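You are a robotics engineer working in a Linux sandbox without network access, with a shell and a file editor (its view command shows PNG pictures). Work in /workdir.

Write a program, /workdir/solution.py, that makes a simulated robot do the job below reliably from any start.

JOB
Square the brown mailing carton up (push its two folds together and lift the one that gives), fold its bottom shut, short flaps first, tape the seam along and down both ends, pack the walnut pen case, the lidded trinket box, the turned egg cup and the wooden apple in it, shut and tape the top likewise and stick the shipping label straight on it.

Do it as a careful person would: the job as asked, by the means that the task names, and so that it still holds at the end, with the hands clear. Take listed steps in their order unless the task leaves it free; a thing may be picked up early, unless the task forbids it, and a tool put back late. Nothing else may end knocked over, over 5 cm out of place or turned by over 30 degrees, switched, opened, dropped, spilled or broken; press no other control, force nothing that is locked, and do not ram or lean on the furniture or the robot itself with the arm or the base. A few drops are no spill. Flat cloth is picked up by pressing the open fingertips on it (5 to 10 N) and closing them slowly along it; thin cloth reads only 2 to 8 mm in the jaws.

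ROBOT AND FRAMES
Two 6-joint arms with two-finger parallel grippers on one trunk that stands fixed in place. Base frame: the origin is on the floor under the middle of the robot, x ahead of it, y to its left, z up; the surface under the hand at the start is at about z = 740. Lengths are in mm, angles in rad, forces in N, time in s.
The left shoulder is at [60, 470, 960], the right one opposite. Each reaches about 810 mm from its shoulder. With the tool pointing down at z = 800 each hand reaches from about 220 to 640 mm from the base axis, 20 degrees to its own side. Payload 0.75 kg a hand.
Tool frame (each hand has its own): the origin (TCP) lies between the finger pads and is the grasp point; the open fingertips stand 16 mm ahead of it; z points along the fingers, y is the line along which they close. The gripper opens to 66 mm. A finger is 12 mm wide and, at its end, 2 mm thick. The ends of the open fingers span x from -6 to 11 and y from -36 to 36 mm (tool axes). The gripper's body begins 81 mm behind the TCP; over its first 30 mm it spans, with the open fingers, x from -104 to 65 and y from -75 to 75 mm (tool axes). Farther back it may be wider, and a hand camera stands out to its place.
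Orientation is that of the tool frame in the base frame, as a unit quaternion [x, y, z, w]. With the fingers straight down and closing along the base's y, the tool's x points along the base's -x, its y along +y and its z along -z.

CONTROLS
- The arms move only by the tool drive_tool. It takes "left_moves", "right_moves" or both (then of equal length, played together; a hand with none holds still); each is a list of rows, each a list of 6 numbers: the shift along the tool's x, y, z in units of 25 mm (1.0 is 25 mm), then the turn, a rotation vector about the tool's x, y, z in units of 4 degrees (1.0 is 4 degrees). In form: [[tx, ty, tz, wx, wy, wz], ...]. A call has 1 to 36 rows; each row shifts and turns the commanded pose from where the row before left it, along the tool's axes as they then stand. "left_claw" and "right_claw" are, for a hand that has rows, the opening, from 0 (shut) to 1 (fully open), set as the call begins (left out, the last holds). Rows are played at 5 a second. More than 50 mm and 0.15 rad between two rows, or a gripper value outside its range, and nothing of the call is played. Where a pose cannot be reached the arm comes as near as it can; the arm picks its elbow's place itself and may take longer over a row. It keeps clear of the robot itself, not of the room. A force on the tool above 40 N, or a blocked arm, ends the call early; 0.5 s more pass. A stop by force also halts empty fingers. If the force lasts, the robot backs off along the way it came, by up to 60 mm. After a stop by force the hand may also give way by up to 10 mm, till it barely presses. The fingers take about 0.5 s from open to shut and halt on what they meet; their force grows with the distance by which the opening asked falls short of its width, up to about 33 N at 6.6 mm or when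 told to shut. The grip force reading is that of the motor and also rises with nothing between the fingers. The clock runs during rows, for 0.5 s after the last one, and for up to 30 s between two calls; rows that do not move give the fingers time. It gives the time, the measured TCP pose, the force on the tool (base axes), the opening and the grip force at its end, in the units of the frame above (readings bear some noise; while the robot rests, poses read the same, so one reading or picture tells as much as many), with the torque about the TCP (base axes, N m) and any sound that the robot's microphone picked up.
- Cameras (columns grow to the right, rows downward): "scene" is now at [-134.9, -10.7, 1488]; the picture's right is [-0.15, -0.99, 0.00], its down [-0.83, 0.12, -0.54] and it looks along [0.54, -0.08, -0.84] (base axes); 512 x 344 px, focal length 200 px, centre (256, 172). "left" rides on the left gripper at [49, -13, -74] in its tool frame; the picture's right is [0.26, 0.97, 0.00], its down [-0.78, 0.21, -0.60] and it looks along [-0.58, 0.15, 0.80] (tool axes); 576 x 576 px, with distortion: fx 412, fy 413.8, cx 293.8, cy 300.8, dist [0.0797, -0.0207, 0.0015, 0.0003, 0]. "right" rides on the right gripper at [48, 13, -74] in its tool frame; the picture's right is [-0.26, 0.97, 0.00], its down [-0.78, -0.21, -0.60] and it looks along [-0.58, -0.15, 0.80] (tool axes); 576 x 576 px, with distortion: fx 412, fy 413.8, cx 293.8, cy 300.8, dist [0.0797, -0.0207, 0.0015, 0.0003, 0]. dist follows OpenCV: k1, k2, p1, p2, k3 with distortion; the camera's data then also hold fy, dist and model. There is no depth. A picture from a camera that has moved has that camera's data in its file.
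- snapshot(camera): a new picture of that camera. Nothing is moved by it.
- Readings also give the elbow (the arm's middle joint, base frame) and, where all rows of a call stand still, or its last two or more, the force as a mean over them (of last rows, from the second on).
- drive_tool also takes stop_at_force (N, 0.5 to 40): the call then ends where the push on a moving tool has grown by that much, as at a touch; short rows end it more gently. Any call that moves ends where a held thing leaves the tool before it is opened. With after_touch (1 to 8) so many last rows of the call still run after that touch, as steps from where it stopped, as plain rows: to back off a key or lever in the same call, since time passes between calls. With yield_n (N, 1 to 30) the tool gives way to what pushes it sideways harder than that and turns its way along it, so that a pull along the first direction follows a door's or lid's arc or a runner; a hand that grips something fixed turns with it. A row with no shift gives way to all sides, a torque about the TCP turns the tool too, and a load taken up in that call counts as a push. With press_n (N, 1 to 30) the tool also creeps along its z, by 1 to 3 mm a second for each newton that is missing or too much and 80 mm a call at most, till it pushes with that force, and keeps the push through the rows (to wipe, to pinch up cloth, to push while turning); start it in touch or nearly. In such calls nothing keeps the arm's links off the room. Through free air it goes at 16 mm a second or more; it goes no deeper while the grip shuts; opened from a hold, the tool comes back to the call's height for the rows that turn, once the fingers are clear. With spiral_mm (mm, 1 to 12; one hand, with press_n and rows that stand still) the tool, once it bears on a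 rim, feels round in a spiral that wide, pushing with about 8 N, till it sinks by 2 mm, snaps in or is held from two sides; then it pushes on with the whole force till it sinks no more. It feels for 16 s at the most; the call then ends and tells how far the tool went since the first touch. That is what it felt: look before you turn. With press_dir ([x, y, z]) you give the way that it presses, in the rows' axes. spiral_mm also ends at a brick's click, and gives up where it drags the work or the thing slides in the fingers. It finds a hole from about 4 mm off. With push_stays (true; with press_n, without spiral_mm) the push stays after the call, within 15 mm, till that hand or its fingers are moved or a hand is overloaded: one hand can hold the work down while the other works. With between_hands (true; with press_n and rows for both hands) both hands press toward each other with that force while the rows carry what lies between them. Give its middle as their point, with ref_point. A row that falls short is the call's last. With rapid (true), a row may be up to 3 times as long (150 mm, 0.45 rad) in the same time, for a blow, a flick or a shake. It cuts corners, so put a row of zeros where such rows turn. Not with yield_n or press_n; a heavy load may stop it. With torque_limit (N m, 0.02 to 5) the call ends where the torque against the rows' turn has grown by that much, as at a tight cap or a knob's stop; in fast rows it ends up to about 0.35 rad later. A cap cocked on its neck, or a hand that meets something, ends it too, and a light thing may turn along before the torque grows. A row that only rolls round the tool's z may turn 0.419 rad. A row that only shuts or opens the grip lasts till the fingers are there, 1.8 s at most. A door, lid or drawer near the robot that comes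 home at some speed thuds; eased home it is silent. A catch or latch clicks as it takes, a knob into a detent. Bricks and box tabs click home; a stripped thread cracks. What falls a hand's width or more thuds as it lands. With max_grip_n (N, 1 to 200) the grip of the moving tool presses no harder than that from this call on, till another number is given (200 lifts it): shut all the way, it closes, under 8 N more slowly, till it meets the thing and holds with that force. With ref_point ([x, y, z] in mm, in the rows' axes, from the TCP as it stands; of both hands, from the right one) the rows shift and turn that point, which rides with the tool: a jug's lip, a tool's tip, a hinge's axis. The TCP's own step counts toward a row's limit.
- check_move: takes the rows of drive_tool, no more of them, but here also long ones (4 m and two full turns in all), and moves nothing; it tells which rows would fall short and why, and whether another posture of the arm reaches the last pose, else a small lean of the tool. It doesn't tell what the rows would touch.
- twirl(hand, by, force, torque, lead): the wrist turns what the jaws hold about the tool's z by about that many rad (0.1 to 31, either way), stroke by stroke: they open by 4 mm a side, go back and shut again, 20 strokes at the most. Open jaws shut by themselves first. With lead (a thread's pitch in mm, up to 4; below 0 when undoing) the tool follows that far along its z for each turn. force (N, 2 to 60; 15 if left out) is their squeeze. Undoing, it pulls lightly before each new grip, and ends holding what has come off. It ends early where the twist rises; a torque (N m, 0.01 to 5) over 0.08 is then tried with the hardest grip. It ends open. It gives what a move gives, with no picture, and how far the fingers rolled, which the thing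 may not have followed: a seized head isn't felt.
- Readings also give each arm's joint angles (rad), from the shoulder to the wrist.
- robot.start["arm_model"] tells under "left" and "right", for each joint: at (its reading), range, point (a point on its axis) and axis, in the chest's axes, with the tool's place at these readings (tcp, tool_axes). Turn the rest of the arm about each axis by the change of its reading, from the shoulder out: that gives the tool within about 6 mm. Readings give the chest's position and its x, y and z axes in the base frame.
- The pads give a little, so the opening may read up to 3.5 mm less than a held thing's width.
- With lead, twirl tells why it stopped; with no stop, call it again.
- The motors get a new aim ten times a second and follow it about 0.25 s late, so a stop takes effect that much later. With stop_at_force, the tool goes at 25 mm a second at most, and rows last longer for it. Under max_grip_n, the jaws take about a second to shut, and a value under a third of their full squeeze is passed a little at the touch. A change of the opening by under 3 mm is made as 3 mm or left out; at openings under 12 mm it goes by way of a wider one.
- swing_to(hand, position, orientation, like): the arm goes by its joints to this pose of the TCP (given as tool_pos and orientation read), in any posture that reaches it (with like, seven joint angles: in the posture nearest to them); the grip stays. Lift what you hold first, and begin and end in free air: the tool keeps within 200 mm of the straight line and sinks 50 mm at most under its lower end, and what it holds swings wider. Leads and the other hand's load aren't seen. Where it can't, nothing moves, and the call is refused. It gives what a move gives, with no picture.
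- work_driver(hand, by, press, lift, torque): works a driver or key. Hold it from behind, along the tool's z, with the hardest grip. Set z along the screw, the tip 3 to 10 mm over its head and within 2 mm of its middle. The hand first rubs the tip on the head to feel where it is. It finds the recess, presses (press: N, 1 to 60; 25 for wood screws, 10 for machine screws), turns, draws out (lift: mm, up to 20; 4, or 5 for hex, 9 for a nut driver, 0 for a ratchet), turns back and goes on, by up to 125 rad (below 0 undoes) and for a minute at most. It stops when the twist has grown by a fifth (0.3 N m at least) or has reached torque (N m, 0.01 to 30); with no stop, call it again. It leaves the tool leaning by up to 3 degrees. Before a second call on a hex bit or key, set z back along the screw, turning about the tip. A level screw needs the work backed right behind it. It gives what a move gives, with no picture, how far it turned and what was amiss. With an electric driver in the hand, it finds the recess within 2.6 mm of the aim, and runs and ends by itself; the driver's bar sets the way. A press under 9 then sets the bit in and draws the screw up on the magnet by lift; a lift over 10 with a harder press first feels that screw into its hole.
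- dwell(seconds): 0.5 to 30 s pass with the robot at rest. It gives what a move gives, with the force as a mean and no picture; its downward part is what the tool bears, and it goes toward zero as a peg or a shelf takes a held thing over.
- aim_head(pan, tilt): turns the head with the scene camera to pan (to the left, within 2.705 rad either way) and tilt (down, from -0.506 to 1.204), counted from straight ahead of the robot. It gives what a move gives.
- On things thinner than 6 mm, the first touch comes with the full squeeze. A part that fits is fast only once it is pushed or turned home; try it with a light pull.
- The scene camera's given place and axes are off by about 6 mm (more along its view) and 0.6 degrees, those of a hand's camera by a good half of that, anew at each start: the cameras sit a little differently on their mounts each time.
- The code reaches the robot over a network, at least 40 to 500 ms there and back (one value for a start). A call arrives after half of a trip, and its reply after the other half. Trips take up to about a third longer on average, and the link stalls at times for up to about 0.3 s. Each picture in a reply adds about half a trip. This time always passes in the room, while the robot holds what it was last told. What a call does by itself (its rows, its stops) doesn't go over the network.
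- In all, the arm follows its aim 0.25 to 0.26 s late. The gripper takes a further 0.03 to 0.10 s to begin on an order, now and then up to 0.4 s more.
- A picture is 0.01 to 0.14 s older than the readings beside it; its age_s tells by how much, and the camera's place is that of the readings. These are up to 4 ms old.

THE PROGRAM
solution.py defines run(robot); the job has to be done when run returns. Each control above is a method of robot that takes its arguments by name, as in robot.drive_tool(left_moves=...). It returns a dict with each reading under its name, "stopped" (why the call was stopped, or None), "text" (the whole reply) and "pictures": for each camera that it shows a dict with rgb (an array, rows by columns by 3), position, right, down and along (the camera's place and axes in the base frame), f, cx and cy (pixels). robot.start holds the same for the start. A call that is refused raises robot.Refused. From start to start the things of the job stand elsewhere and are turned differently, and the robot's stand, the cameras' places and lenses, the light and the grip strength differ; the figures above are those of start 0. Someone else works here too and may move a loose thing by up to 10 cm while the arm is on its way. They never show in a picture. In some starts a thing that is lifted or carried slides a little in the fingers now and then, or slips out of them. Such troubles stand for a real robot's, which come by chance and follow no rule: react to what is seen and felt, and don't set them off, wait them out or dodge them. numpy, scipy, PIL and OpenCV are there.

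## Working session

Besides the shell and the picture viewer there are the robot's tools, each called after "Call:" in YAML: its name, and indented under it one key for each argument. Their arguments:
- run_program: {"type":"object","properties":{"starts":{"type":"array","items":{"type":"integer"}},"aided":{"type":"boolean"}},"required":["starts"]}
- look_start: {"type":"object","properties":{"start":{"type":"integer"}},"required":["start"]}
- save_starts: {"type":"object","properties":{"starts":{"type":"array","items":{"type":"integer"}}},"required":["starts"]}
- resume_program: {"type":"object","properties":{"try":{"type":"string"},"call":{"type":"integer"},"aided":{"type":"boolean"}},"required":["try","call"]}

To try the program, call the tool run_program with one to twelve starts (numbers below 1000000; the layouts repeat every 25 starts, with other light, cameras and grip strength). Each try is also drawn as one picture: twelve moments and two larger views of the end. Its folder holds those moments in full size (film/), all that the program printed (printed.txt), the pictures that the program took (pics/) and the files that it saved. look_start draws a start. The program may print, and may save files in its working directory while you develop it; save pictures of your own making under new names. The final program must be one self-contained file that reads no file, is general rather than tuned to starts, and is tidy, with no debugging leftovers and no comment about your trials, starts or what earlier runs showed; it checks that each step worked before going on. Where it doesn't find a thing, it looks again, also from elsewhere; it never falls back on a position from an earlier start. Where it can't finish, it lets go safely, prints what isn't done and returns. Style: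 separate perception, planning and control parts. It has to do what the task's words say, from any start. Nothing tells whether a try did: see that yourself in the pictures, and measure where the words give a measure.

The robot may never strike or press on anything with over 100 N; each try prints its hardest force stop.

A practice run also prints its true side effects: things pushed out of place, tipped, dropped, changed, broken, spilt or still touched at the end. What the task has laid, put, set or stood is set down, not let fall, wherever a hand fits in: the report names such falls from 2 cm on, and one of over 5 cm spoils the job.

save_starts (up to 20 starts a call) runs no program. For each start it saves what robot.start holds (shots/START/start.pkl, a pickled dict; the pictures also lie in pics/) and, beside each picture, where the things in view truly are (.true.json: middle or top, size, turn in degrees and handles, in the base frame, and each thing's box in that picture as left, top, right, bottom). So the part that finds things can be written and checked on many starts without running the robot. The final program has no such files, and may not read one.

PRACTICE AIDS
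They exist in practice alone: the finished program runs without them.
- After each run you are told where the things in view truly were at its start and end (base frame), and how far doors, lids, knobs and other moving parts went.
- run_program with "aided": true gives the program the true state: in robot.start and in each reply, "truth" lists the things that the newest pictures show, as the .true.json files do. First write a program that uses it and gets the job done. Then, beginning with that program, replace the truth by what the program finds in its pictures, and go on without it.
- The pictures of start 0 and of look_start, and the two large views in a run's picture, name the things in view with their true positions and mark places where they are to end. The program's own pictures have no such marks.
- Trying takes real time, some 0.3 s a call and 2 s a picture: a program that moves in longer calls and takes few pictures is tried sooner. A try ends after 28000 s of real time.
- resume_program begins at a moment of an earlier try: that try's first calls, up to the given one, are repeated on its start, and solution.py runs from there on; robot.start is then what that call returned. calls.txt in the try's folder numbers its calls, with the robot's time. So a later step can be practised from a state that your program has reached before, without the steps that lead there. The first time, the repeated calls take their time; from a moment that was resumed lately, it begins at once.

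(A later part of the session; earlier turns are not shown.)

```bash
cd /workdir && wc -l src/* && ls tools ex
```

```text
   117 src/10_geometry.py
   110 src/20_arm.py
   169 src/25_things.py
   209 src/30_camera.py
   116 src/32_calibration.py
   173 src/34_finding.py
    94 src/40_paths.py
   175 src/42_routes.py
   145 src/44_poses.py
   366 src/46_planner.py
   246 src/50_control.py
   181 src/60_cell.py
   219 src/62_handling.py
   240 src/64_carton.py
   133 src/66_taping.py
    98 src/70_job.py
  2791 total
ex:
dev.py
dev_old.py
e1.py
e10.py
e11.py
e12.py
e13.py
e14.py
e15.py
e16.py
e17.py
e18.py
e19.py
e2.py
e20.py
e21.py
e22.py
e23.py
e24.py
e25.py
e3.py
e4.py
e5.py
e6.py
e7.py
e8.py
e9.py
kin.py
lib0.py
vis.py
x1.py
x2.py

tools:
build.sh
ed.py
go.sh
guns.py
last.sh
lay.py
lg.sh
mock.py
mock_more.py
mockall.sh
mont.py
mv.sh
off.py
rp.py
slots.py
tc.py
tv.py
views.py
vm.py
why.py
```

```bash
cd /workdir && cat src/50_control.py src/60_cell.py
```

```text
# ======================================================================================
# Control
# ======================================================================================

MOST_GIVE = 53.0    # with the tool farther from its command, the robot takes the arm for blocked


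class Hand:
    """What one arm has been told, and what it has read."""

    def __init__(self, name):
        self.name, self.arm = name, Arm(name)
        self.motor = self.read = self.force = self.gap = None
        self.sent = None             # the commanded pose, as the robot counts it
        self.goal = None             # the joint angles wanted, as motor readings
        self.sense = np.zeros(6)     # the way each joint moved last
        self.trim = np.zeros(6)      # correction learnt at the present goal
        self.push = np.zeros(3)      # force that the tool is to exert
        self.point = np.zeros(3)     # where on the tool it does so
        self.load = None             # weight (N) of what it carries, and its place on the tool
        self.held = None             # the name of the thing that it holds, and its pose on the tool

    @property
    def q(self):
        return self.goal + self.arm.offsets

    @property
    def aim(self):
        return self.arm.tool(self.q)

    @property
    def pose(self):
        return self.arm.tool(self.motor + self.arm.offsets)

    @property
    def carried(self):
        return THINGS[self.held[0]].blocks_at(self.held[1]) if self.held else []

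    def balls(self, carried=()):
        return arm_balls(self.arm, self.motor + self.arm.offsets, hand_balls(self.gap, carried))

    def restart(self):
        """Takes the measured pose for the commanded one, as the robot does after a stop."""
        self.sent, self.goal = self.read, self.motor.copy()
        self.sense, self.trim, self.push = np.zeros(6), np.zeros(6), np.zeros(3)

    @property
    def lag(self):
        return self.aim(self.point) - self.pose(self.point)

    def lean_in(self, sideways, upright, press=None):
        """Adds the push that makes up for the tool's lag, up to the given forces. Along press,
        if that is given, the push is just that."""
        free = np.eye(3) if press is None else np.eye(3) - np.outer(unit(press), unit(press))
        values, ways = np.linalg.eigh(self.arm.stiffness(self.q, self.aim(self.point)))
        stiffness = ways * np.minimum(values, 0.8) @ ways.T
        push = free @ (self.push + 0.8 * stiffness @ free @ self.lag)
        push[:2] *= min(1, sideways / (np.linalg.norm(push[:2]) + 1e-9))
        push[2] = np.clip(push[2], -upright, upright)
        self.push = push if press is None else push + press

    def row(self, q, push=None):
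        """The row that leads to true joint angles q, ahead of friction, push and load."""
        goal = q - self.arm.offsets
        step = goal - self.goal
        self.sense = np.clip(self.sense + step / (0.15 * DEG), -1, 1)
        self.trim *= np.exp(-np.abs(step) / (6 * DEG))
        self.goal, tool = goal, self.arm.tool(q)
        if push is not None:
            self.push = np.array(push, float)
        torques = self.arm.torques(q, self.push, tool(self.point))
        if self.load is not None:
            torques += self.arm.torques(q, Z * self.load[0], tool(self.load[1]))
        give = torques / JOINT_STIFFNESS
        give *= MOST_GIVE / max(tool.apart(self.arm.tool(q + give))[0], MOST_GIVE)
        command = goal + self.trim - self.arm.friction_lag(q, self.sense) + give
        target = self.arm.tool(np.clip(command, *(JOINT_RANGE + [0.01, -0.01]).T))
        distance, angle = self.sent.apart(target)
        target = self.sent.toward(target, min(1, 49 / max(distance, 1e-6), 0.147 / max(angle, 1e-6)))
        change, self.sent = self.sent.inverse() @ target, target
        return [*map(float, change.p / 25), *map(float, turn_vector(change.R) / (4 * DEG))]


class Body:
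    """Moves the arms along true poses. Raises Failed where the robot stops them."""

    def __init__(self, robot):
        self.robot, self.sounds = robot, ""
        self.hands = {name: Hand(name) for name in HANDS}
        self.left, self.right = self.hands["left"], self.hands["right"]
        self.take(robot.start)
        for hand in self.hands.values():
            hand.restart()

    def take(self, reply):
        self.reply = reply
        self.sounds += reply.get("heard") or ""
        for name, hand in self.hands.items():
            hand.read = Pose(reply[f"{name}_tool_pos"],
                             Rotation.from_quat(reply[f"{name}_orientation"]).as_matrix())
            rough = np.delete(np.array(reply[f"{name}_joint angles"], float), 2)
            fine = hand.arm.joints(hand.read, rough)
            agree = fine is not None and np.max(np.abs(fine - rough)) < 0.008
            hand.motor = fine if agree else rough
            hand.force = np.array(reply[f"{name}_force"], float)
            hand.gap = reply[f"{name}_finger_gap"]

    def follow(self, paths, claws=None, pushes=None, **options):
        """Plays joint paths ({hand: one set of angles a row}) together. pushes gives, for a
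        hand, the force to exert at each row."""
        count = max(len(path) for path in paths.values())
        for first in range(0, count, 36):
            call = dict(options)
            for hand, path in paths.items():
                force = (pushes or {}).get(hand, [None])
                call[f"{hand.name}_moves"] = [
                    hand.row(path[min(k, len(path) - 1)], force[min(k, len(force) - 1)])
                    for k in range(first, min(first + 36, count))]
                if claws and hand in claws:
                    call[f"{hand.name}_claw"] = float(np.clip(claws[hand] / FULL_GAP, 0, 1))
            self.take(self.robot.drive_tool(**call))
            if self.reply["stopped"]:
                for hand in paths:
                    hand.restart()
                raise Failed(f"the move was stopped ({self.reply['stopped']})")
            if "out of reach" in self.reply["text"]:
                for hand in paths:    # so that the commanded pose is known again
                    hand.restart()
                    self.swing(hand, hand.q)
                raise Failed("a move fell short")

    def travel(self, hand, corners, speed=170.0, gap=None):
        """Goes through sets of joint angles. Rows can't lead through a straight wrist, so that
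        stretch is made by the joints."""
        legs = [[corners[0]]]
        for a, b in zip(corners, corners[1:]):
            if a[4] * b[4] < 0:
                before, after = np.clip((a[4] + np.sign(a[4]) * np.array([-0.2, 0.2])) / (a[4] - b[4]), 0, 1)
                legs[-1].append(a + (b - a) * before)
                legs.append([a + (b - a) * after])
            legs[-1].append(b)
        for leg in legs:
            if leg is not legs[0]:
                self.swing(hand, leg[0])
            self.follow({hand: joint_path(hand.arm, leg, speed)}, None if gap is None else {hand: gap})

    def swing(self, hand, q):
        goal = q - hand.arm.offsets
        target = hand.arm.tool(goal)
        self.take(self.robot.swing_to(
            hand=hand.name, position=target.p.tolist(), like=np.insert(goal, 2, 0.0).tolist(),
            orientation=Rotation.from_matrix(target.R).as_quat().tolist()))
        sense = np.sign(goal - hand.goal)
        hand.restart()
        if self.reply["stopped"] or np.max(np.abs(hand.motor - goal)) > 0.2:
            raise Failed(f"the {hand.name} arm did not swing through")
        hand.sent, hand.goal, hand.sense = target, goal, sense

    def move(self, goals, speed=120.0, pushes=None, rows=1, **options):
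        """Moves hands straight to poses ({hand: pose, or a list of poses}), together."""
        ways = {hand: [hand.aim] + (way if isinstance(way, list) else [way])
                for hand, way in goals.items()}
        paths = straight_paths({hand: (hand.arm, hand.q, way) for hand, way in ways.items()}, speed, rows)
        ramps = {hand: np.linspace(hand.push, force, len(paths[hand]) + 1)[1:]
                 for hand, force in (pushes or {}).items()}
        self.follow(paths, pushes=ramps, **options)

    def press(self, pushes, rows=3):
        """Changes the forces that hands exert ({hand: force}) where they stand."""
        self.move({hand: hand.aim for hand in pushes}, pushes=pushes, rows=rows)

    def bear_down(self, hand, force):
        """Presses down with a hand that nearly touches, till it reads that much more force."""
        free = hand.force[2]
        for _ in range(7):
            missing = force - (hand.force[2] - free)
            if missing < 0.25 * force:
                return
            self.press({hand: hand.push - missing * Z})
        raise Failed("the fingers find nothing to press on")

    def trace(self, goals, step=9.0, most=(12, 12), extra=1, gaps=None, press=None):
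        """As move, but step by step, pushing as hard as it takes to stay on the way, within
        most (sideways and upright, N), and with the force press if that is given. extra more
        steps are spent at the end. gaps gives a hand's openings along the way."""
        ways = {hand: (hand.arm, hand.q, [hand.aim] + (way if isinstance(way, list) else [way]))
                for hand, way in goals.items()}
        paths = straight_paths(ways, step / (2 * ROW_TIME), spin=0.06)
        count = len(next(iter(paths.values())))
        for k in range(0, count + 2 * extra, 2):
            for hand in goals:
                hand.lean_in(*most, press)
            claws = {hand: np.interp((k + 2) / count, np.linspace(0, 1, len(each)), each)
                     for hand, each in (gaps or {}).items()}
            self.follow({hand: path[k:k + 2] or path[-1:] for hand, path in paths.items()}, claws)

    def settle(self, *hands, within=1.2):
        """Corrects the command until the free-moving hands read where they should be."""
        for _ in range(4):
            off = [hand for hand in hands if np.any(np.array(hand.pose.apart(hand.aim))
                                                    > [within, 0.6 * within * DEG])]
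            if not off:
                return
            for hand in off:
                miss = hand.goal - hand.motor
                clear = np.abs(miss) > 0.08 * DEG
                gain = np.where(miss * hand.sense < 0, 0.4, 0.8) * clear    # less where a joint turns back
                hand.sense = np.where(clear, np.sign(miss), hand.sense)
                hand.trim = np.clip(hand.trim + gain * miss, -3 * DEG, 3 * DEG)
            self.follow({hand: [hand.q] for hand in off})

    def claw(self, gap, *hands):
        self.follow({hand: [hand.q] * 4 for hand in hands}, dict.fromkeys(hands, gap))

    def wait(self, seconds):
        self.take(self.robot.dwell(seconds=seconds))

    def aim_head(self, pan, tilt):
        self.take(self.robot.aim_head(pan=pan, tilt=tilt))


class Eyes:
    """Takes pictures, corrected for what is known of each camera, with the robot masked out."""

    def __init__(self, body):
        self.body, self.gains, self.head_error = body, {}, Pose()

    def view(self, hand=None):
        """A view from a hand's camera, or from the head's."""
        name = hand.name if hand else "scene"
        picture = self.body.robot.snapshot(camera=name)["pictures"][name]
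        view = View(picture, hand and hand.name, hand and hand.motor.copy(), self.gains.get(name, 1.0))
        if hand:
            motor = hand.arm.joints(view.pose @ CAMERA_MOUNT[name].inverse(), hand.motor)
            if motor is not None and np.max(np.abs(motor - hand.motor)) < 0.03:
                view.motor = motor
            view.pose = camera_pose(hand.arm, view.motor)
            view.hide_fingers(view.pose @ hand.arm.mount.inverse(), hand.gap)
        else:
            view.pose = view.pose @ self.head_error
        for other in self.body.hands.values():
            if other is not hand:
                view.hide(other.balls())
        return view


# ======================================================================================
# The job: keeping track of the scene and getting about in it
# ======================================================================================


class Cell:
    """The robot, and what it knows of the table and the things on it."""

    def __init__(self, robot):
        self.body = Body(robot)
        self.eyes = Eyes(self.body)
        self.left, self.right = self.body.left, self.body.right
        self.fixtures, self.table, self.gun_home = STAND + [UNSEEN], None, None
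        self.things, self.packed, self.carton = {}, {}, None     # packed: poses in the carton's frame

    def planner(self, without=()):
        return Planner(self.left.arm, self.right.arm, self.fixtures + blocks_of(self.things, without))

    def carton_blocks(self, carton=None):
        """The carton's blocks, and those of what is in it."""
        carton = carton or self.carton
        if carton is None:
            return []
        return carton.blocks() + [part.placed(carton.pose) for part in blocks_of(self.packed)]

    # ---- getting about

    def other(self, hand):
        return self.left if hand is self.right else self.right

    def go(self, hand, q, gap=None):
        """Takes a hand to joint angles q, clear of everything, and opens it to gap."""
        room = Room([TABLE_TOP] + self.fixtures + blocks_of(self.things) + self.carton_blocks(),
                    self.other(hand).balls(self.other(hand).carried))
        balls = hand_balls(hand.gap if gap is None else gap, hand.carried)
        self.body.travel(hand, plan_route(hand.arm, balls, hand.q, q, room, hand.held), gap=gap)

    def begin(self, way):
        """Takes a hand to the start of its way, and returns that hand."""
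        hand = self.body.hands[way.arm.name]
        self.go(hand, way.start, None if hand.held else way.gap)
        return hand

    def alone(self, way):
        """As begin, with the other hand out of the way."""
        self.park(self.other(self.body.hands[way.arm.name]))
        return self.begin(way)

    def free_hands(self):
        return [hand for hand in (self.left, self.right) if not hand.held and not hand.push.any()]

    def parked(self):
        return [hand for hand in (self.left, self.right) if np.abs(hand.q - PARKED[hand.name]).max() < 0.2]

    def park(self, *hands):
        """Takes the given hands, or both, out of the way, unless they hold or press something."""
        for hand in hands or (self.left, self.right):
            if hand in self.free_hands() and hand not in self.parked():
                self.go(hand, PARKED[hand.name])
                if hand.gap < 45:
                    self.body.claw(FULL_GAP, hand)

    # ---- seeing

    def calibrate(self):
        """Finds the flat carton and measures the cameras and the arms against it."""
        body, eyes, arms = self.body, self.eyes, {name: hand.arm for name, hand in self.body.hands.items()}
        body.follow({hand: joint_path(hand.arm, [hand.q, PARKED[name]]) for name, hand in body.hands.items()},
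                    dict.fromkeys(body.hands.values(), FULL_GAP))
        for pan, tilt in ((-0.25, 0.9), (-0.6, 0.9), (0.2, 0.9)):
            body.aim_head(pan, tilt)
            flat = find_on_table(eyes.view(), {"card": list(FLAT_BOXES)}, np.pi, facing=-SQUARE)
            if flat:
                break
        else:
            raise Failed("the flat carton isn't to be seen")
        outlines, fingertips = [], []
        for name, hand in body.hands.items():
            views, hand.arm.errors = [], np.zeros(12)
            for q in in_turn(hand.q, calibration_postures(hand.arm, flat(FLAT_MIDDLE))):
                self.go(hand, q)
                views.append(eyes.view(hand))
            self.park(hand)
            eyes.gains[name] = colour_gains(views, flat)
            for view in views:
                view.balance(eyes.gains[name])
            outlines += filter(None, [lock_on(view, flat(FLAT_BOXES)) for view in views])
            fingertips.append(Fingertips(views))
        if min(sum(outline.view.hand == name for outline in outlines) for name in HANDS) < 4:
            raise Failed("the hands' cameras don't show the flat carton well")
        flat, misses = calibrate(arms, outlines, fingertips, flat)
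        if max(misses[:len(outlines)]) > 2.5:
            raise Failed("the pictures of the flat carton don't agree")
        body.aim_head(-0.25, 0.9)
        eyes.head_error = Pose()
        head = eyes.view()
        eyes.gains["scene"] = colour_gains([head], flat)
        head.balance(eyes.gains["scene"])
        eyes.head_error = head_error(head, flat)
        self.carton, self.table = lying_carton(flat, FLAT_LEAN), find_table(head)

    def solids(self, without=()):
        """What may hide a thing or be taken for it: the carton and the other things."""
        carton = [] if self.carton is None or "carton" in without else list(self.carton.boxes())
        held = {hand.held[0]: hand.pose @ hand.held[1] for hand in (self.left, self.right) if hand.held}
        return carton + [points for name, pose in {**self.things, **held}.items() if name not in without
                         for solids in placed_looks(THINGS[name].looks, pose).values() for points in solids]

    def sight(self, name, view, anywhere=False):
        """Notes where the view shows a thing, near its known place or anywhere. False if nowhere."""
        thing = THINGS[name]
        pose = find_on_table(view, thing.looks, thing.symmetry, None if anywhere else self.things[name],
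                             self.solids([name]))
        if pose:
            self.things[name] = pose
        return bool(pose)

    def seek(self, names):
        """Finds things with the head's camera, and failing that with those of the hands."""
        head = self.eyes.view()
        missing = [name for name in list(names) if not (name in self.things and self.sight(name, head))]
        if missing:
            self.park()
            head = self.eyes.view()
            missing = [name for name in missing if not self.sight(name, head, True)]
        for x, y in ((420, 130), (600, 0), (600, -250), (400, -550), (330, -200)):
            if missing:
                hand = self.alone(self.planner().viewing([hand.arm for hand in self.free_hands()], on_table(x, y).p, 380,
                                                         [Z - 0.4 * X, Z - X], self.carton_blocks()))
                view = self.eyes.view(hand)
                missing = [name for name in missing if not self.sight(name, view, True)]
        if missing:
            raise Failed(f"the {missing[0]} isn't to be seen")

    def approach(self, name, plan):
        """Takes a hand to the start of the first of the ways that plan() gives for a thing, and
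        plans anew by what its camera shows there, or on the way. Returns the hand and the ways, or None."""
        sure = False
        for _ in range(5):
            ways = plan()
            if not ways:
                return None
            first, before = ways[0], self.things[name]
            if not (sure or faces(first, before(THINGS[name].skin))):
                first = self.planner().viewing([first.arm], before.p, 270, [Z + k * unit(first.arm.shoulder - before.p)
                                               for k in (0.5, 1, 2, 4)], self.carton_blocks())
            hand = self.alone(first)
            if sure:
                return hand, ways
            self.body.settle(hand, within=2.5)
            sure = self.sight(name, self.eyes.view(hand)) and self.things[name].apart(before)[0] < 18
            if not sure:
                self.park(hand)
                self.seek([name])
        raise Failed(f"the {name} isn't where it seems to be")

    def has_slid(self, hand, by):
        """Whether what a hand holds is seen to have shifted by that much anywhere; that is noted."""
        name, before = hand.held
        views = [self.eyes.view(each) for each in (None, self.other(hand))]
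        now = fit_held(views, THINGS[name].looks, hand.pose, before, self.solids([name])) or before
        slid = np.abs(now(THINGS[name].skin) - before(THINGS[name].skin)).max() > by
        if slid:
            hand.held = name, now
        return slid

    def track(self, *hands, flaps=(), slack=16.0, shapes=()):
        """Notes where the head, the parked hands and the given ones see the carton, and the angles of the given
        flaps. It is looked for within slack of where it should be, then farther off and in other shapes."""
        views = [self.eyes.view(hand) for hand in (None, *hands, *self.parked())]
        others = self.solids(["carton"])
        carton = fit_carton(views, self.carton, others, flaps, slack)
        if carton is None:
            guess = find_carton(views[0], [self.carton, *shapes], others)
            carton = guess and fit_carton(views, guess, others, flaps, slack)
        if carton is None:
            raise Failed("the carton isn't as it should be")
        self.carton = carton
        return carton
```

```bash
cd /workdir && cat src/62_handling.py src/70_job.py
```

```text
# ======================================================================================
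# The job: handling the loose things
# ======================================================================================


def grip_on(cell, hand, name, pose):
    """Shuts a hand on a thing that stands at pose, and checks by the fingers' gap that it has it."""
    cell.body.claw(0, hand)
    if not -7 < hand.gap - THINGS[name].width < 4:
        raise Failed(f"the fingers missed the {name}")
    hand.held = (name, hand.aim.inverse() @ pose)
    del cell.things[name]


def let_go(cell, hand, gap, pose):
    """Opens a hand, which leaves the thing that it held at pose."""
    name = hand.held[0]
    if hand.gap < THINGS[name].width - 12:
        raise Failed(f"the {name} has slipped out")
    cell.body.claw(gap, hand)
    hand.held = hand.load = None
    cell.things[name] = pose


def item_ways(cell, name, goals, tilts, rise=20, without=()):
    carton = cell.carton
    if carton.flaps[0, 0] < -45 * DEG:    # spread flaps give way
        carton = carton.folded(1.2 * SPREAD)
    return cell.planner([name, *without]).moving(THINGS[name], cell.things[name], goals,
                                                 cell.carton_blocks(carton), tilts, rise)


def move_item(cell, name, goals, tilts, rise=20):
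    """Sets an item at the best of goals(), which gives (cost, pose) pairs, and returns its pose
    there. None if no hand can do that."""
    body, ready = cell.body, cell.approach(name, lambda: item_ways(cell, name, goals(), tilts, rise))
    if not ready:
        return None
    hand, (take, put) = ready
    body.move({hand: take[1].backed(45)})
    body.settle(hand)
    body.move({hand: take[1]}, 50)
    body.settle(hand)
    grip_on(cell, hand, name, take.detail)
    body.move({hand: take[2]}, 80)
    put_down(cell, put)
    return put.detail


def put_down(cell, way):
    body, hand = cell.body, cell.begin(way)
    body.move({hand: way[1]}, 80)
    body.settle(hand)
    body.move({hand: way[2].shifted(0.5 * Z)}, 30)
    let_go(cell, hand, way.gap, way.detail)
    body.move({hand: way[3]}, 80)


def rake(cell, name):
    """Swings an item that is too far to be gripped nearer."""
    body = cell.body
    ready = cell.approach(name, lambda: cell.planner([name]).raking(THINGS[name], cell.things[name], cell.carton_blocks()))
    if not ready:
        return
    hand, (way,) = ready
    body.move({hand: way[1]}, 50)
    body.settle(hand)
    body.trace({hand: way[2:-1]}, 14, (6, 8))
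    cell.things[name] = way.detail[-1]
    body.move({hand: way[-1]}, 60, pushes={hand: 0 * Z})


def take_gun(cell):
    """Lifts the tape gun with the right hand, and returns the pose in which it lay."""
    body, hand = cell.body, cell.right
    _, (way,) = cell.approach("tape gun", lambda: [cell.planner(["tape gun"]).taking_gun(cell.things["tape gun"])])
    pose = cell.things["tape gun"]
    body.move({hand: way[1].backed(35)})
    body.settle(hand)
    body.move({hand: way[1]}, 40)
    body.settle(hand)
    grip_on(cell, hand, "tape gun", way.detail)
    hand.load = (5.0, hand.held[1]([25, 0, 29]))
    body.move({hand: way[2:]}, 60)
    return pose


def lay_gun(cell, pose):
    body, hand = cell.body, cell.right
    for look in (True, False):
        way = cell.planner().taking_gun(pose, hand.held[1].inverse())
        cell.go(hand, hand.arm.joints(way[-1], way.start))
        body.settle(hand)
        if not (look and cell.has_slid(hand, 8)):
            break
    body.move({hand: way[-2:1:-1]}, 60)
    hand.load = (2.0, hand.load[1])
    body.move({hand: way[1]}, 40)
    hand.load = None
    body.press({hand: 0 * Z}, 2)
    let_go(cell, hand, way.gap, way.detail)
    body.move({hand: way[0]})


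def release(cell, hand):
    """Frees a hand from whatever it was doing: it sets down what it holds, opens and draws back."""
    body = cell.body
    hand.point = np.zeros(3)
    if hand in cell.parked():
        return
    body.press({hand: 0 * Z}, 2)
    if hand.held and hand.gap < THINGS[hand.held[0]].width - 12:
        name, held = hand.held
        cell.things[name] = on_table(*(hand.pose @ held).p[:2], (hand.pose @ held).yaw)
        hand.held = hand.load = None
    if not hand.held:
        body.claw(max(hand.gap, 24) if hand.gap > 0.5 else 0, hand)
        away = (hand.aim.backed(back).shifted(up * Z) for back, up in ((60, 25), (60, 0), (0, 60), (25, 10)))
        pose = next((pose for pose in away if hand.arm.spare(hand.arm.joints(pose, hand.q)) > 0), hand.aim)
        body.move({hand: pose}, 60)
    elif hand.held[0] == "tape gun":
        lay_gun(cell, cell.gun_home)
    else:
        name, held = hand.held
        spots = spots_for(cell, name, now=hand.aim @ held)
        way = cell.planner().putting(hand.arm, THINGS[name], held.inverse(), spots, cell.carton_blocks())
        if not way:
            raise Failed(f"there is no place to set the {name} down")
        put_down(cell, way)


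def gun_room(cell):
    """The room that it takes to lift the gun where it lies."""
    way = cell.planner(["tape gun", *ITEMS]).taking_gun(cell.things["tape gun"])
    return swept_room([way], [part for pose in way[1:] for part in GUN.blocks_at(pose @ GUN_GRIP.inverse())])


def spots_for(cell, name, keep_free=None, count=30, now=None):
    """Free places for a thing that stands on the table, or else is at the pose now."""
    rooms = [Room(blocks_of(cell.things, [name]) + cell.carton_blocks() + cell.fixtures), keep_free,
             name in ITEMS and gun_room(cell)]
    return free_spots(name, now or cell.things[name], cell.table, list(filter(None, rooms)), count)


def good_spots(cell, name, keep_free):
    """The free places from which an item can be packed later on."""
    planner = cell.planner(ITEMS)
    return [(cost, spot) for cost, spot in spots_for(cell, name, keep_free) if planner.packs_from(name, spot, 0)]


def put_aside(cell, name, keep_free):
    """Moves a thing out of the room that is to be kept free. False if that can't be done now."""
    if name in ITEMS:
        return any(move_item(cell, name, lambda: spots(cell, name, keep_free), ALL_GRIPS) for spots in (good_spots, spots_for))
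    for _, spot in spots_for(cell, name, keep_free):
        try:
            cell.planner([name]).taking_gun(spot)
        except Failed:
            continue
        take_gun(cell)
        lay_gun(cell, spot)
        return True
    return False


def clear(cell, keep_free, names):
    """Puts the named things aside, and with them the items that hem them in."""
    names = list(names)
    hemming = [name for name in ITEMS if name in cell.things and name not in names
               and any(cell.things[name].apart(cell.things[other])[0] < 120 for other in names)]
    while names:
        moved = next((name for name in names + hemming if put_aside(cell, name, keep_free)), None)
        if moved is None:
            raise Failed(f"there is no way to put the {names[0]} aside")
        (names if moved in names else hemming).remove(moved)


def fetch(cell, name, goals, tilts, rise=20):
    """As move_item, but if need be the item is first brought to a handier place, and other items
    are cleared out of its way."""
    thing, shoulder = THINGS[name], cell.right.arm.shoulder

    def handier():
        now = cell.things[name].p
        return [(cost, spot) for cost, spot in spots_for(cell, name, count=400) if np.linalg.norm(spot.p - now) > 30
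                and np.linalg.norm(spot.p - shoulder) < max(np.linalg.norm(now - shoulder) - 25, 560)]

    for _ in range(6):
        cell.park()
        cell.track()
        cell.seek([each for each in ITEMS if each in cell.things])
        pose = move_item(cell, name, goals, tilts, rise)
        if pose:
            return pose
        if move_item(cell, name, handier, ALL_GRIPS):
            continue
        ways, passed = item_ways(cell, name, handier(), ALL_GRIPS, without=ITEMS), [cell.things[name]]
        if not ways and thing.symmetry:
            ways = cell.planner(ITEMS).raking(thing, cell.things[name], cell.carton_blocks())
            passed = ways and ways[0].detail
        if not ways:
            return None
        keep_free = swept_room(ways[:1], [part for each in passed for part in thing.blocks_at(each)])
        others = [each for each in ITEMS if each in cell.things and each != name
                  and intrudes(keep_free, each, cell.things[each])]
        if others:
            clear(cell, keep_free, others)
        elif thing.symmetry:
            rake(cell, name)
    return None


def pack(cell, name):
    """Puts an item in its place in the carton."""
    if not fetch(cell, name, lambda: slot(cell.carton, name), UPRIGHT_GRIPS, 100):
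        raise Failed(f"the {name} can't be brought to the carton")
    cell.packed[name] = cell.carton.pose.inverse() @ cell.things.pop(name)


# ======================================================================================
# The job: its steps
# ======================================================================================


class Job:
    def __init__(self, robot):
        self.cell = Cell(robot)

    def steps(self):
        cell = self.cell
        return [("look round", self.look_round),
                ("make room", self.make_room),
                ("square the carton up", lambda: square_up(cell)),
                ("stand it bottom up", lambda: stand_up(cell)),
                ("fold the bottom shut", lambda: fold_flaps(cell)),
                ("tape the bottom", self.tape),
                ("tip the carton over", lambda: tip_over(cell)),
                ("stand it upright", lambda: stand_up(cell)),
                ("spread the flaps", lambda: spread_flaps(cell)),
                *[(f"pack the {name}", lambda name=name: pack(cell, name)) for name in ITEMS],
                ("raise the flaps", lambda: raise_flaps(cell)),
                ("fold the top shut", lambda: fold_flaps(cell)),
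                ("tape the top", lambda: self.tape(cell.gun_home)),
                ("stick the label on", lambda: stick_label(cell))]

    def look_round(self):
        cell = self.cell
        cell.calibrate()
        cell.seek(THINGS)
        cell.fixtures, cell.gun_home = STAND + [backdrop(cell.things)], cell.things["tape gun"]

    def make_room(self):
        """Puts aside what stands in the way, slides the carton to where both hands reach it, and
        fetches the items that would be out of reach behind it."""
        cell, unfetched = self.cell, list(ITEMS)
        for _ in range(8):
            cell.park()
            start = cell.track(slack=24).place
            cell.seek(THINGS)
            places, room, loose = plan_workplace(cell.left.arm, cell.right.arm, cell.fixtures, cell.table, cell.things, start)
            loose += [name for name in ITEMS if name not in loose and intrudes(gun_room(cell), name, cell.things[name])]
            clear(cell, room, loose)
            for place in places:
                slide(cell, place)
            if not places and not loose:
                far = [name for name in unfetched if not cell.planner(ITEMS).packs_from(name, cell.things[name])]
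                if not far:
                    return
                unfetched.remove(far[0])
                fetch(cell, far[0], lambda: good_spots(cell, far[0], room), ALL_GRIPS)
        raise Failed("the table doesn't come clear")

    def tape(self, home=None):
        cell = self.cell
        cell.park(cell.right)
        cell.seek(["tape gun"])
        hold_shut(cell)
        pose = take_gun(cell)
        run_tape(cell)
        cell.park(cell.left)
        lay_gun(cell, home or pose)
        check_tape(cell)

    def recover(self):
        """Lets go of everything and takes the hands out of the way, as far as that can be done."""
        cell = self.cell
        for hand in (cell.right, cell.left):
            for act in (lambda: release(cell, hand), lambda: cell.park(hand)):
                for _ in range(2):
                    if self.attempt("let go", act):
                        break

    def attempt(self, what, act):
        try:
            act()
            return True
        except (Failed, self.cell.body.robot.Refused) as trouble:
            print(f"Trouble with the step '{what}': {trouble}.")
            return False

    def do(self, what, step):
        """Tries a step up to four times. False if it can't be done."""
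        for _ in range(4):
            if self.attempt(what, step):
                return True
            self.recover()
        return False


def run(robot):
    job = Job(robot)
    steps = job.steps()
    for index, (what, step) in enumerate(steps):
        if not job.do(what, step):
            print("Not done: " + ", ".join(what for what, _ in steps[index:]) + ".")
            return
    print("The carton is packed, taped and labelled.")
```

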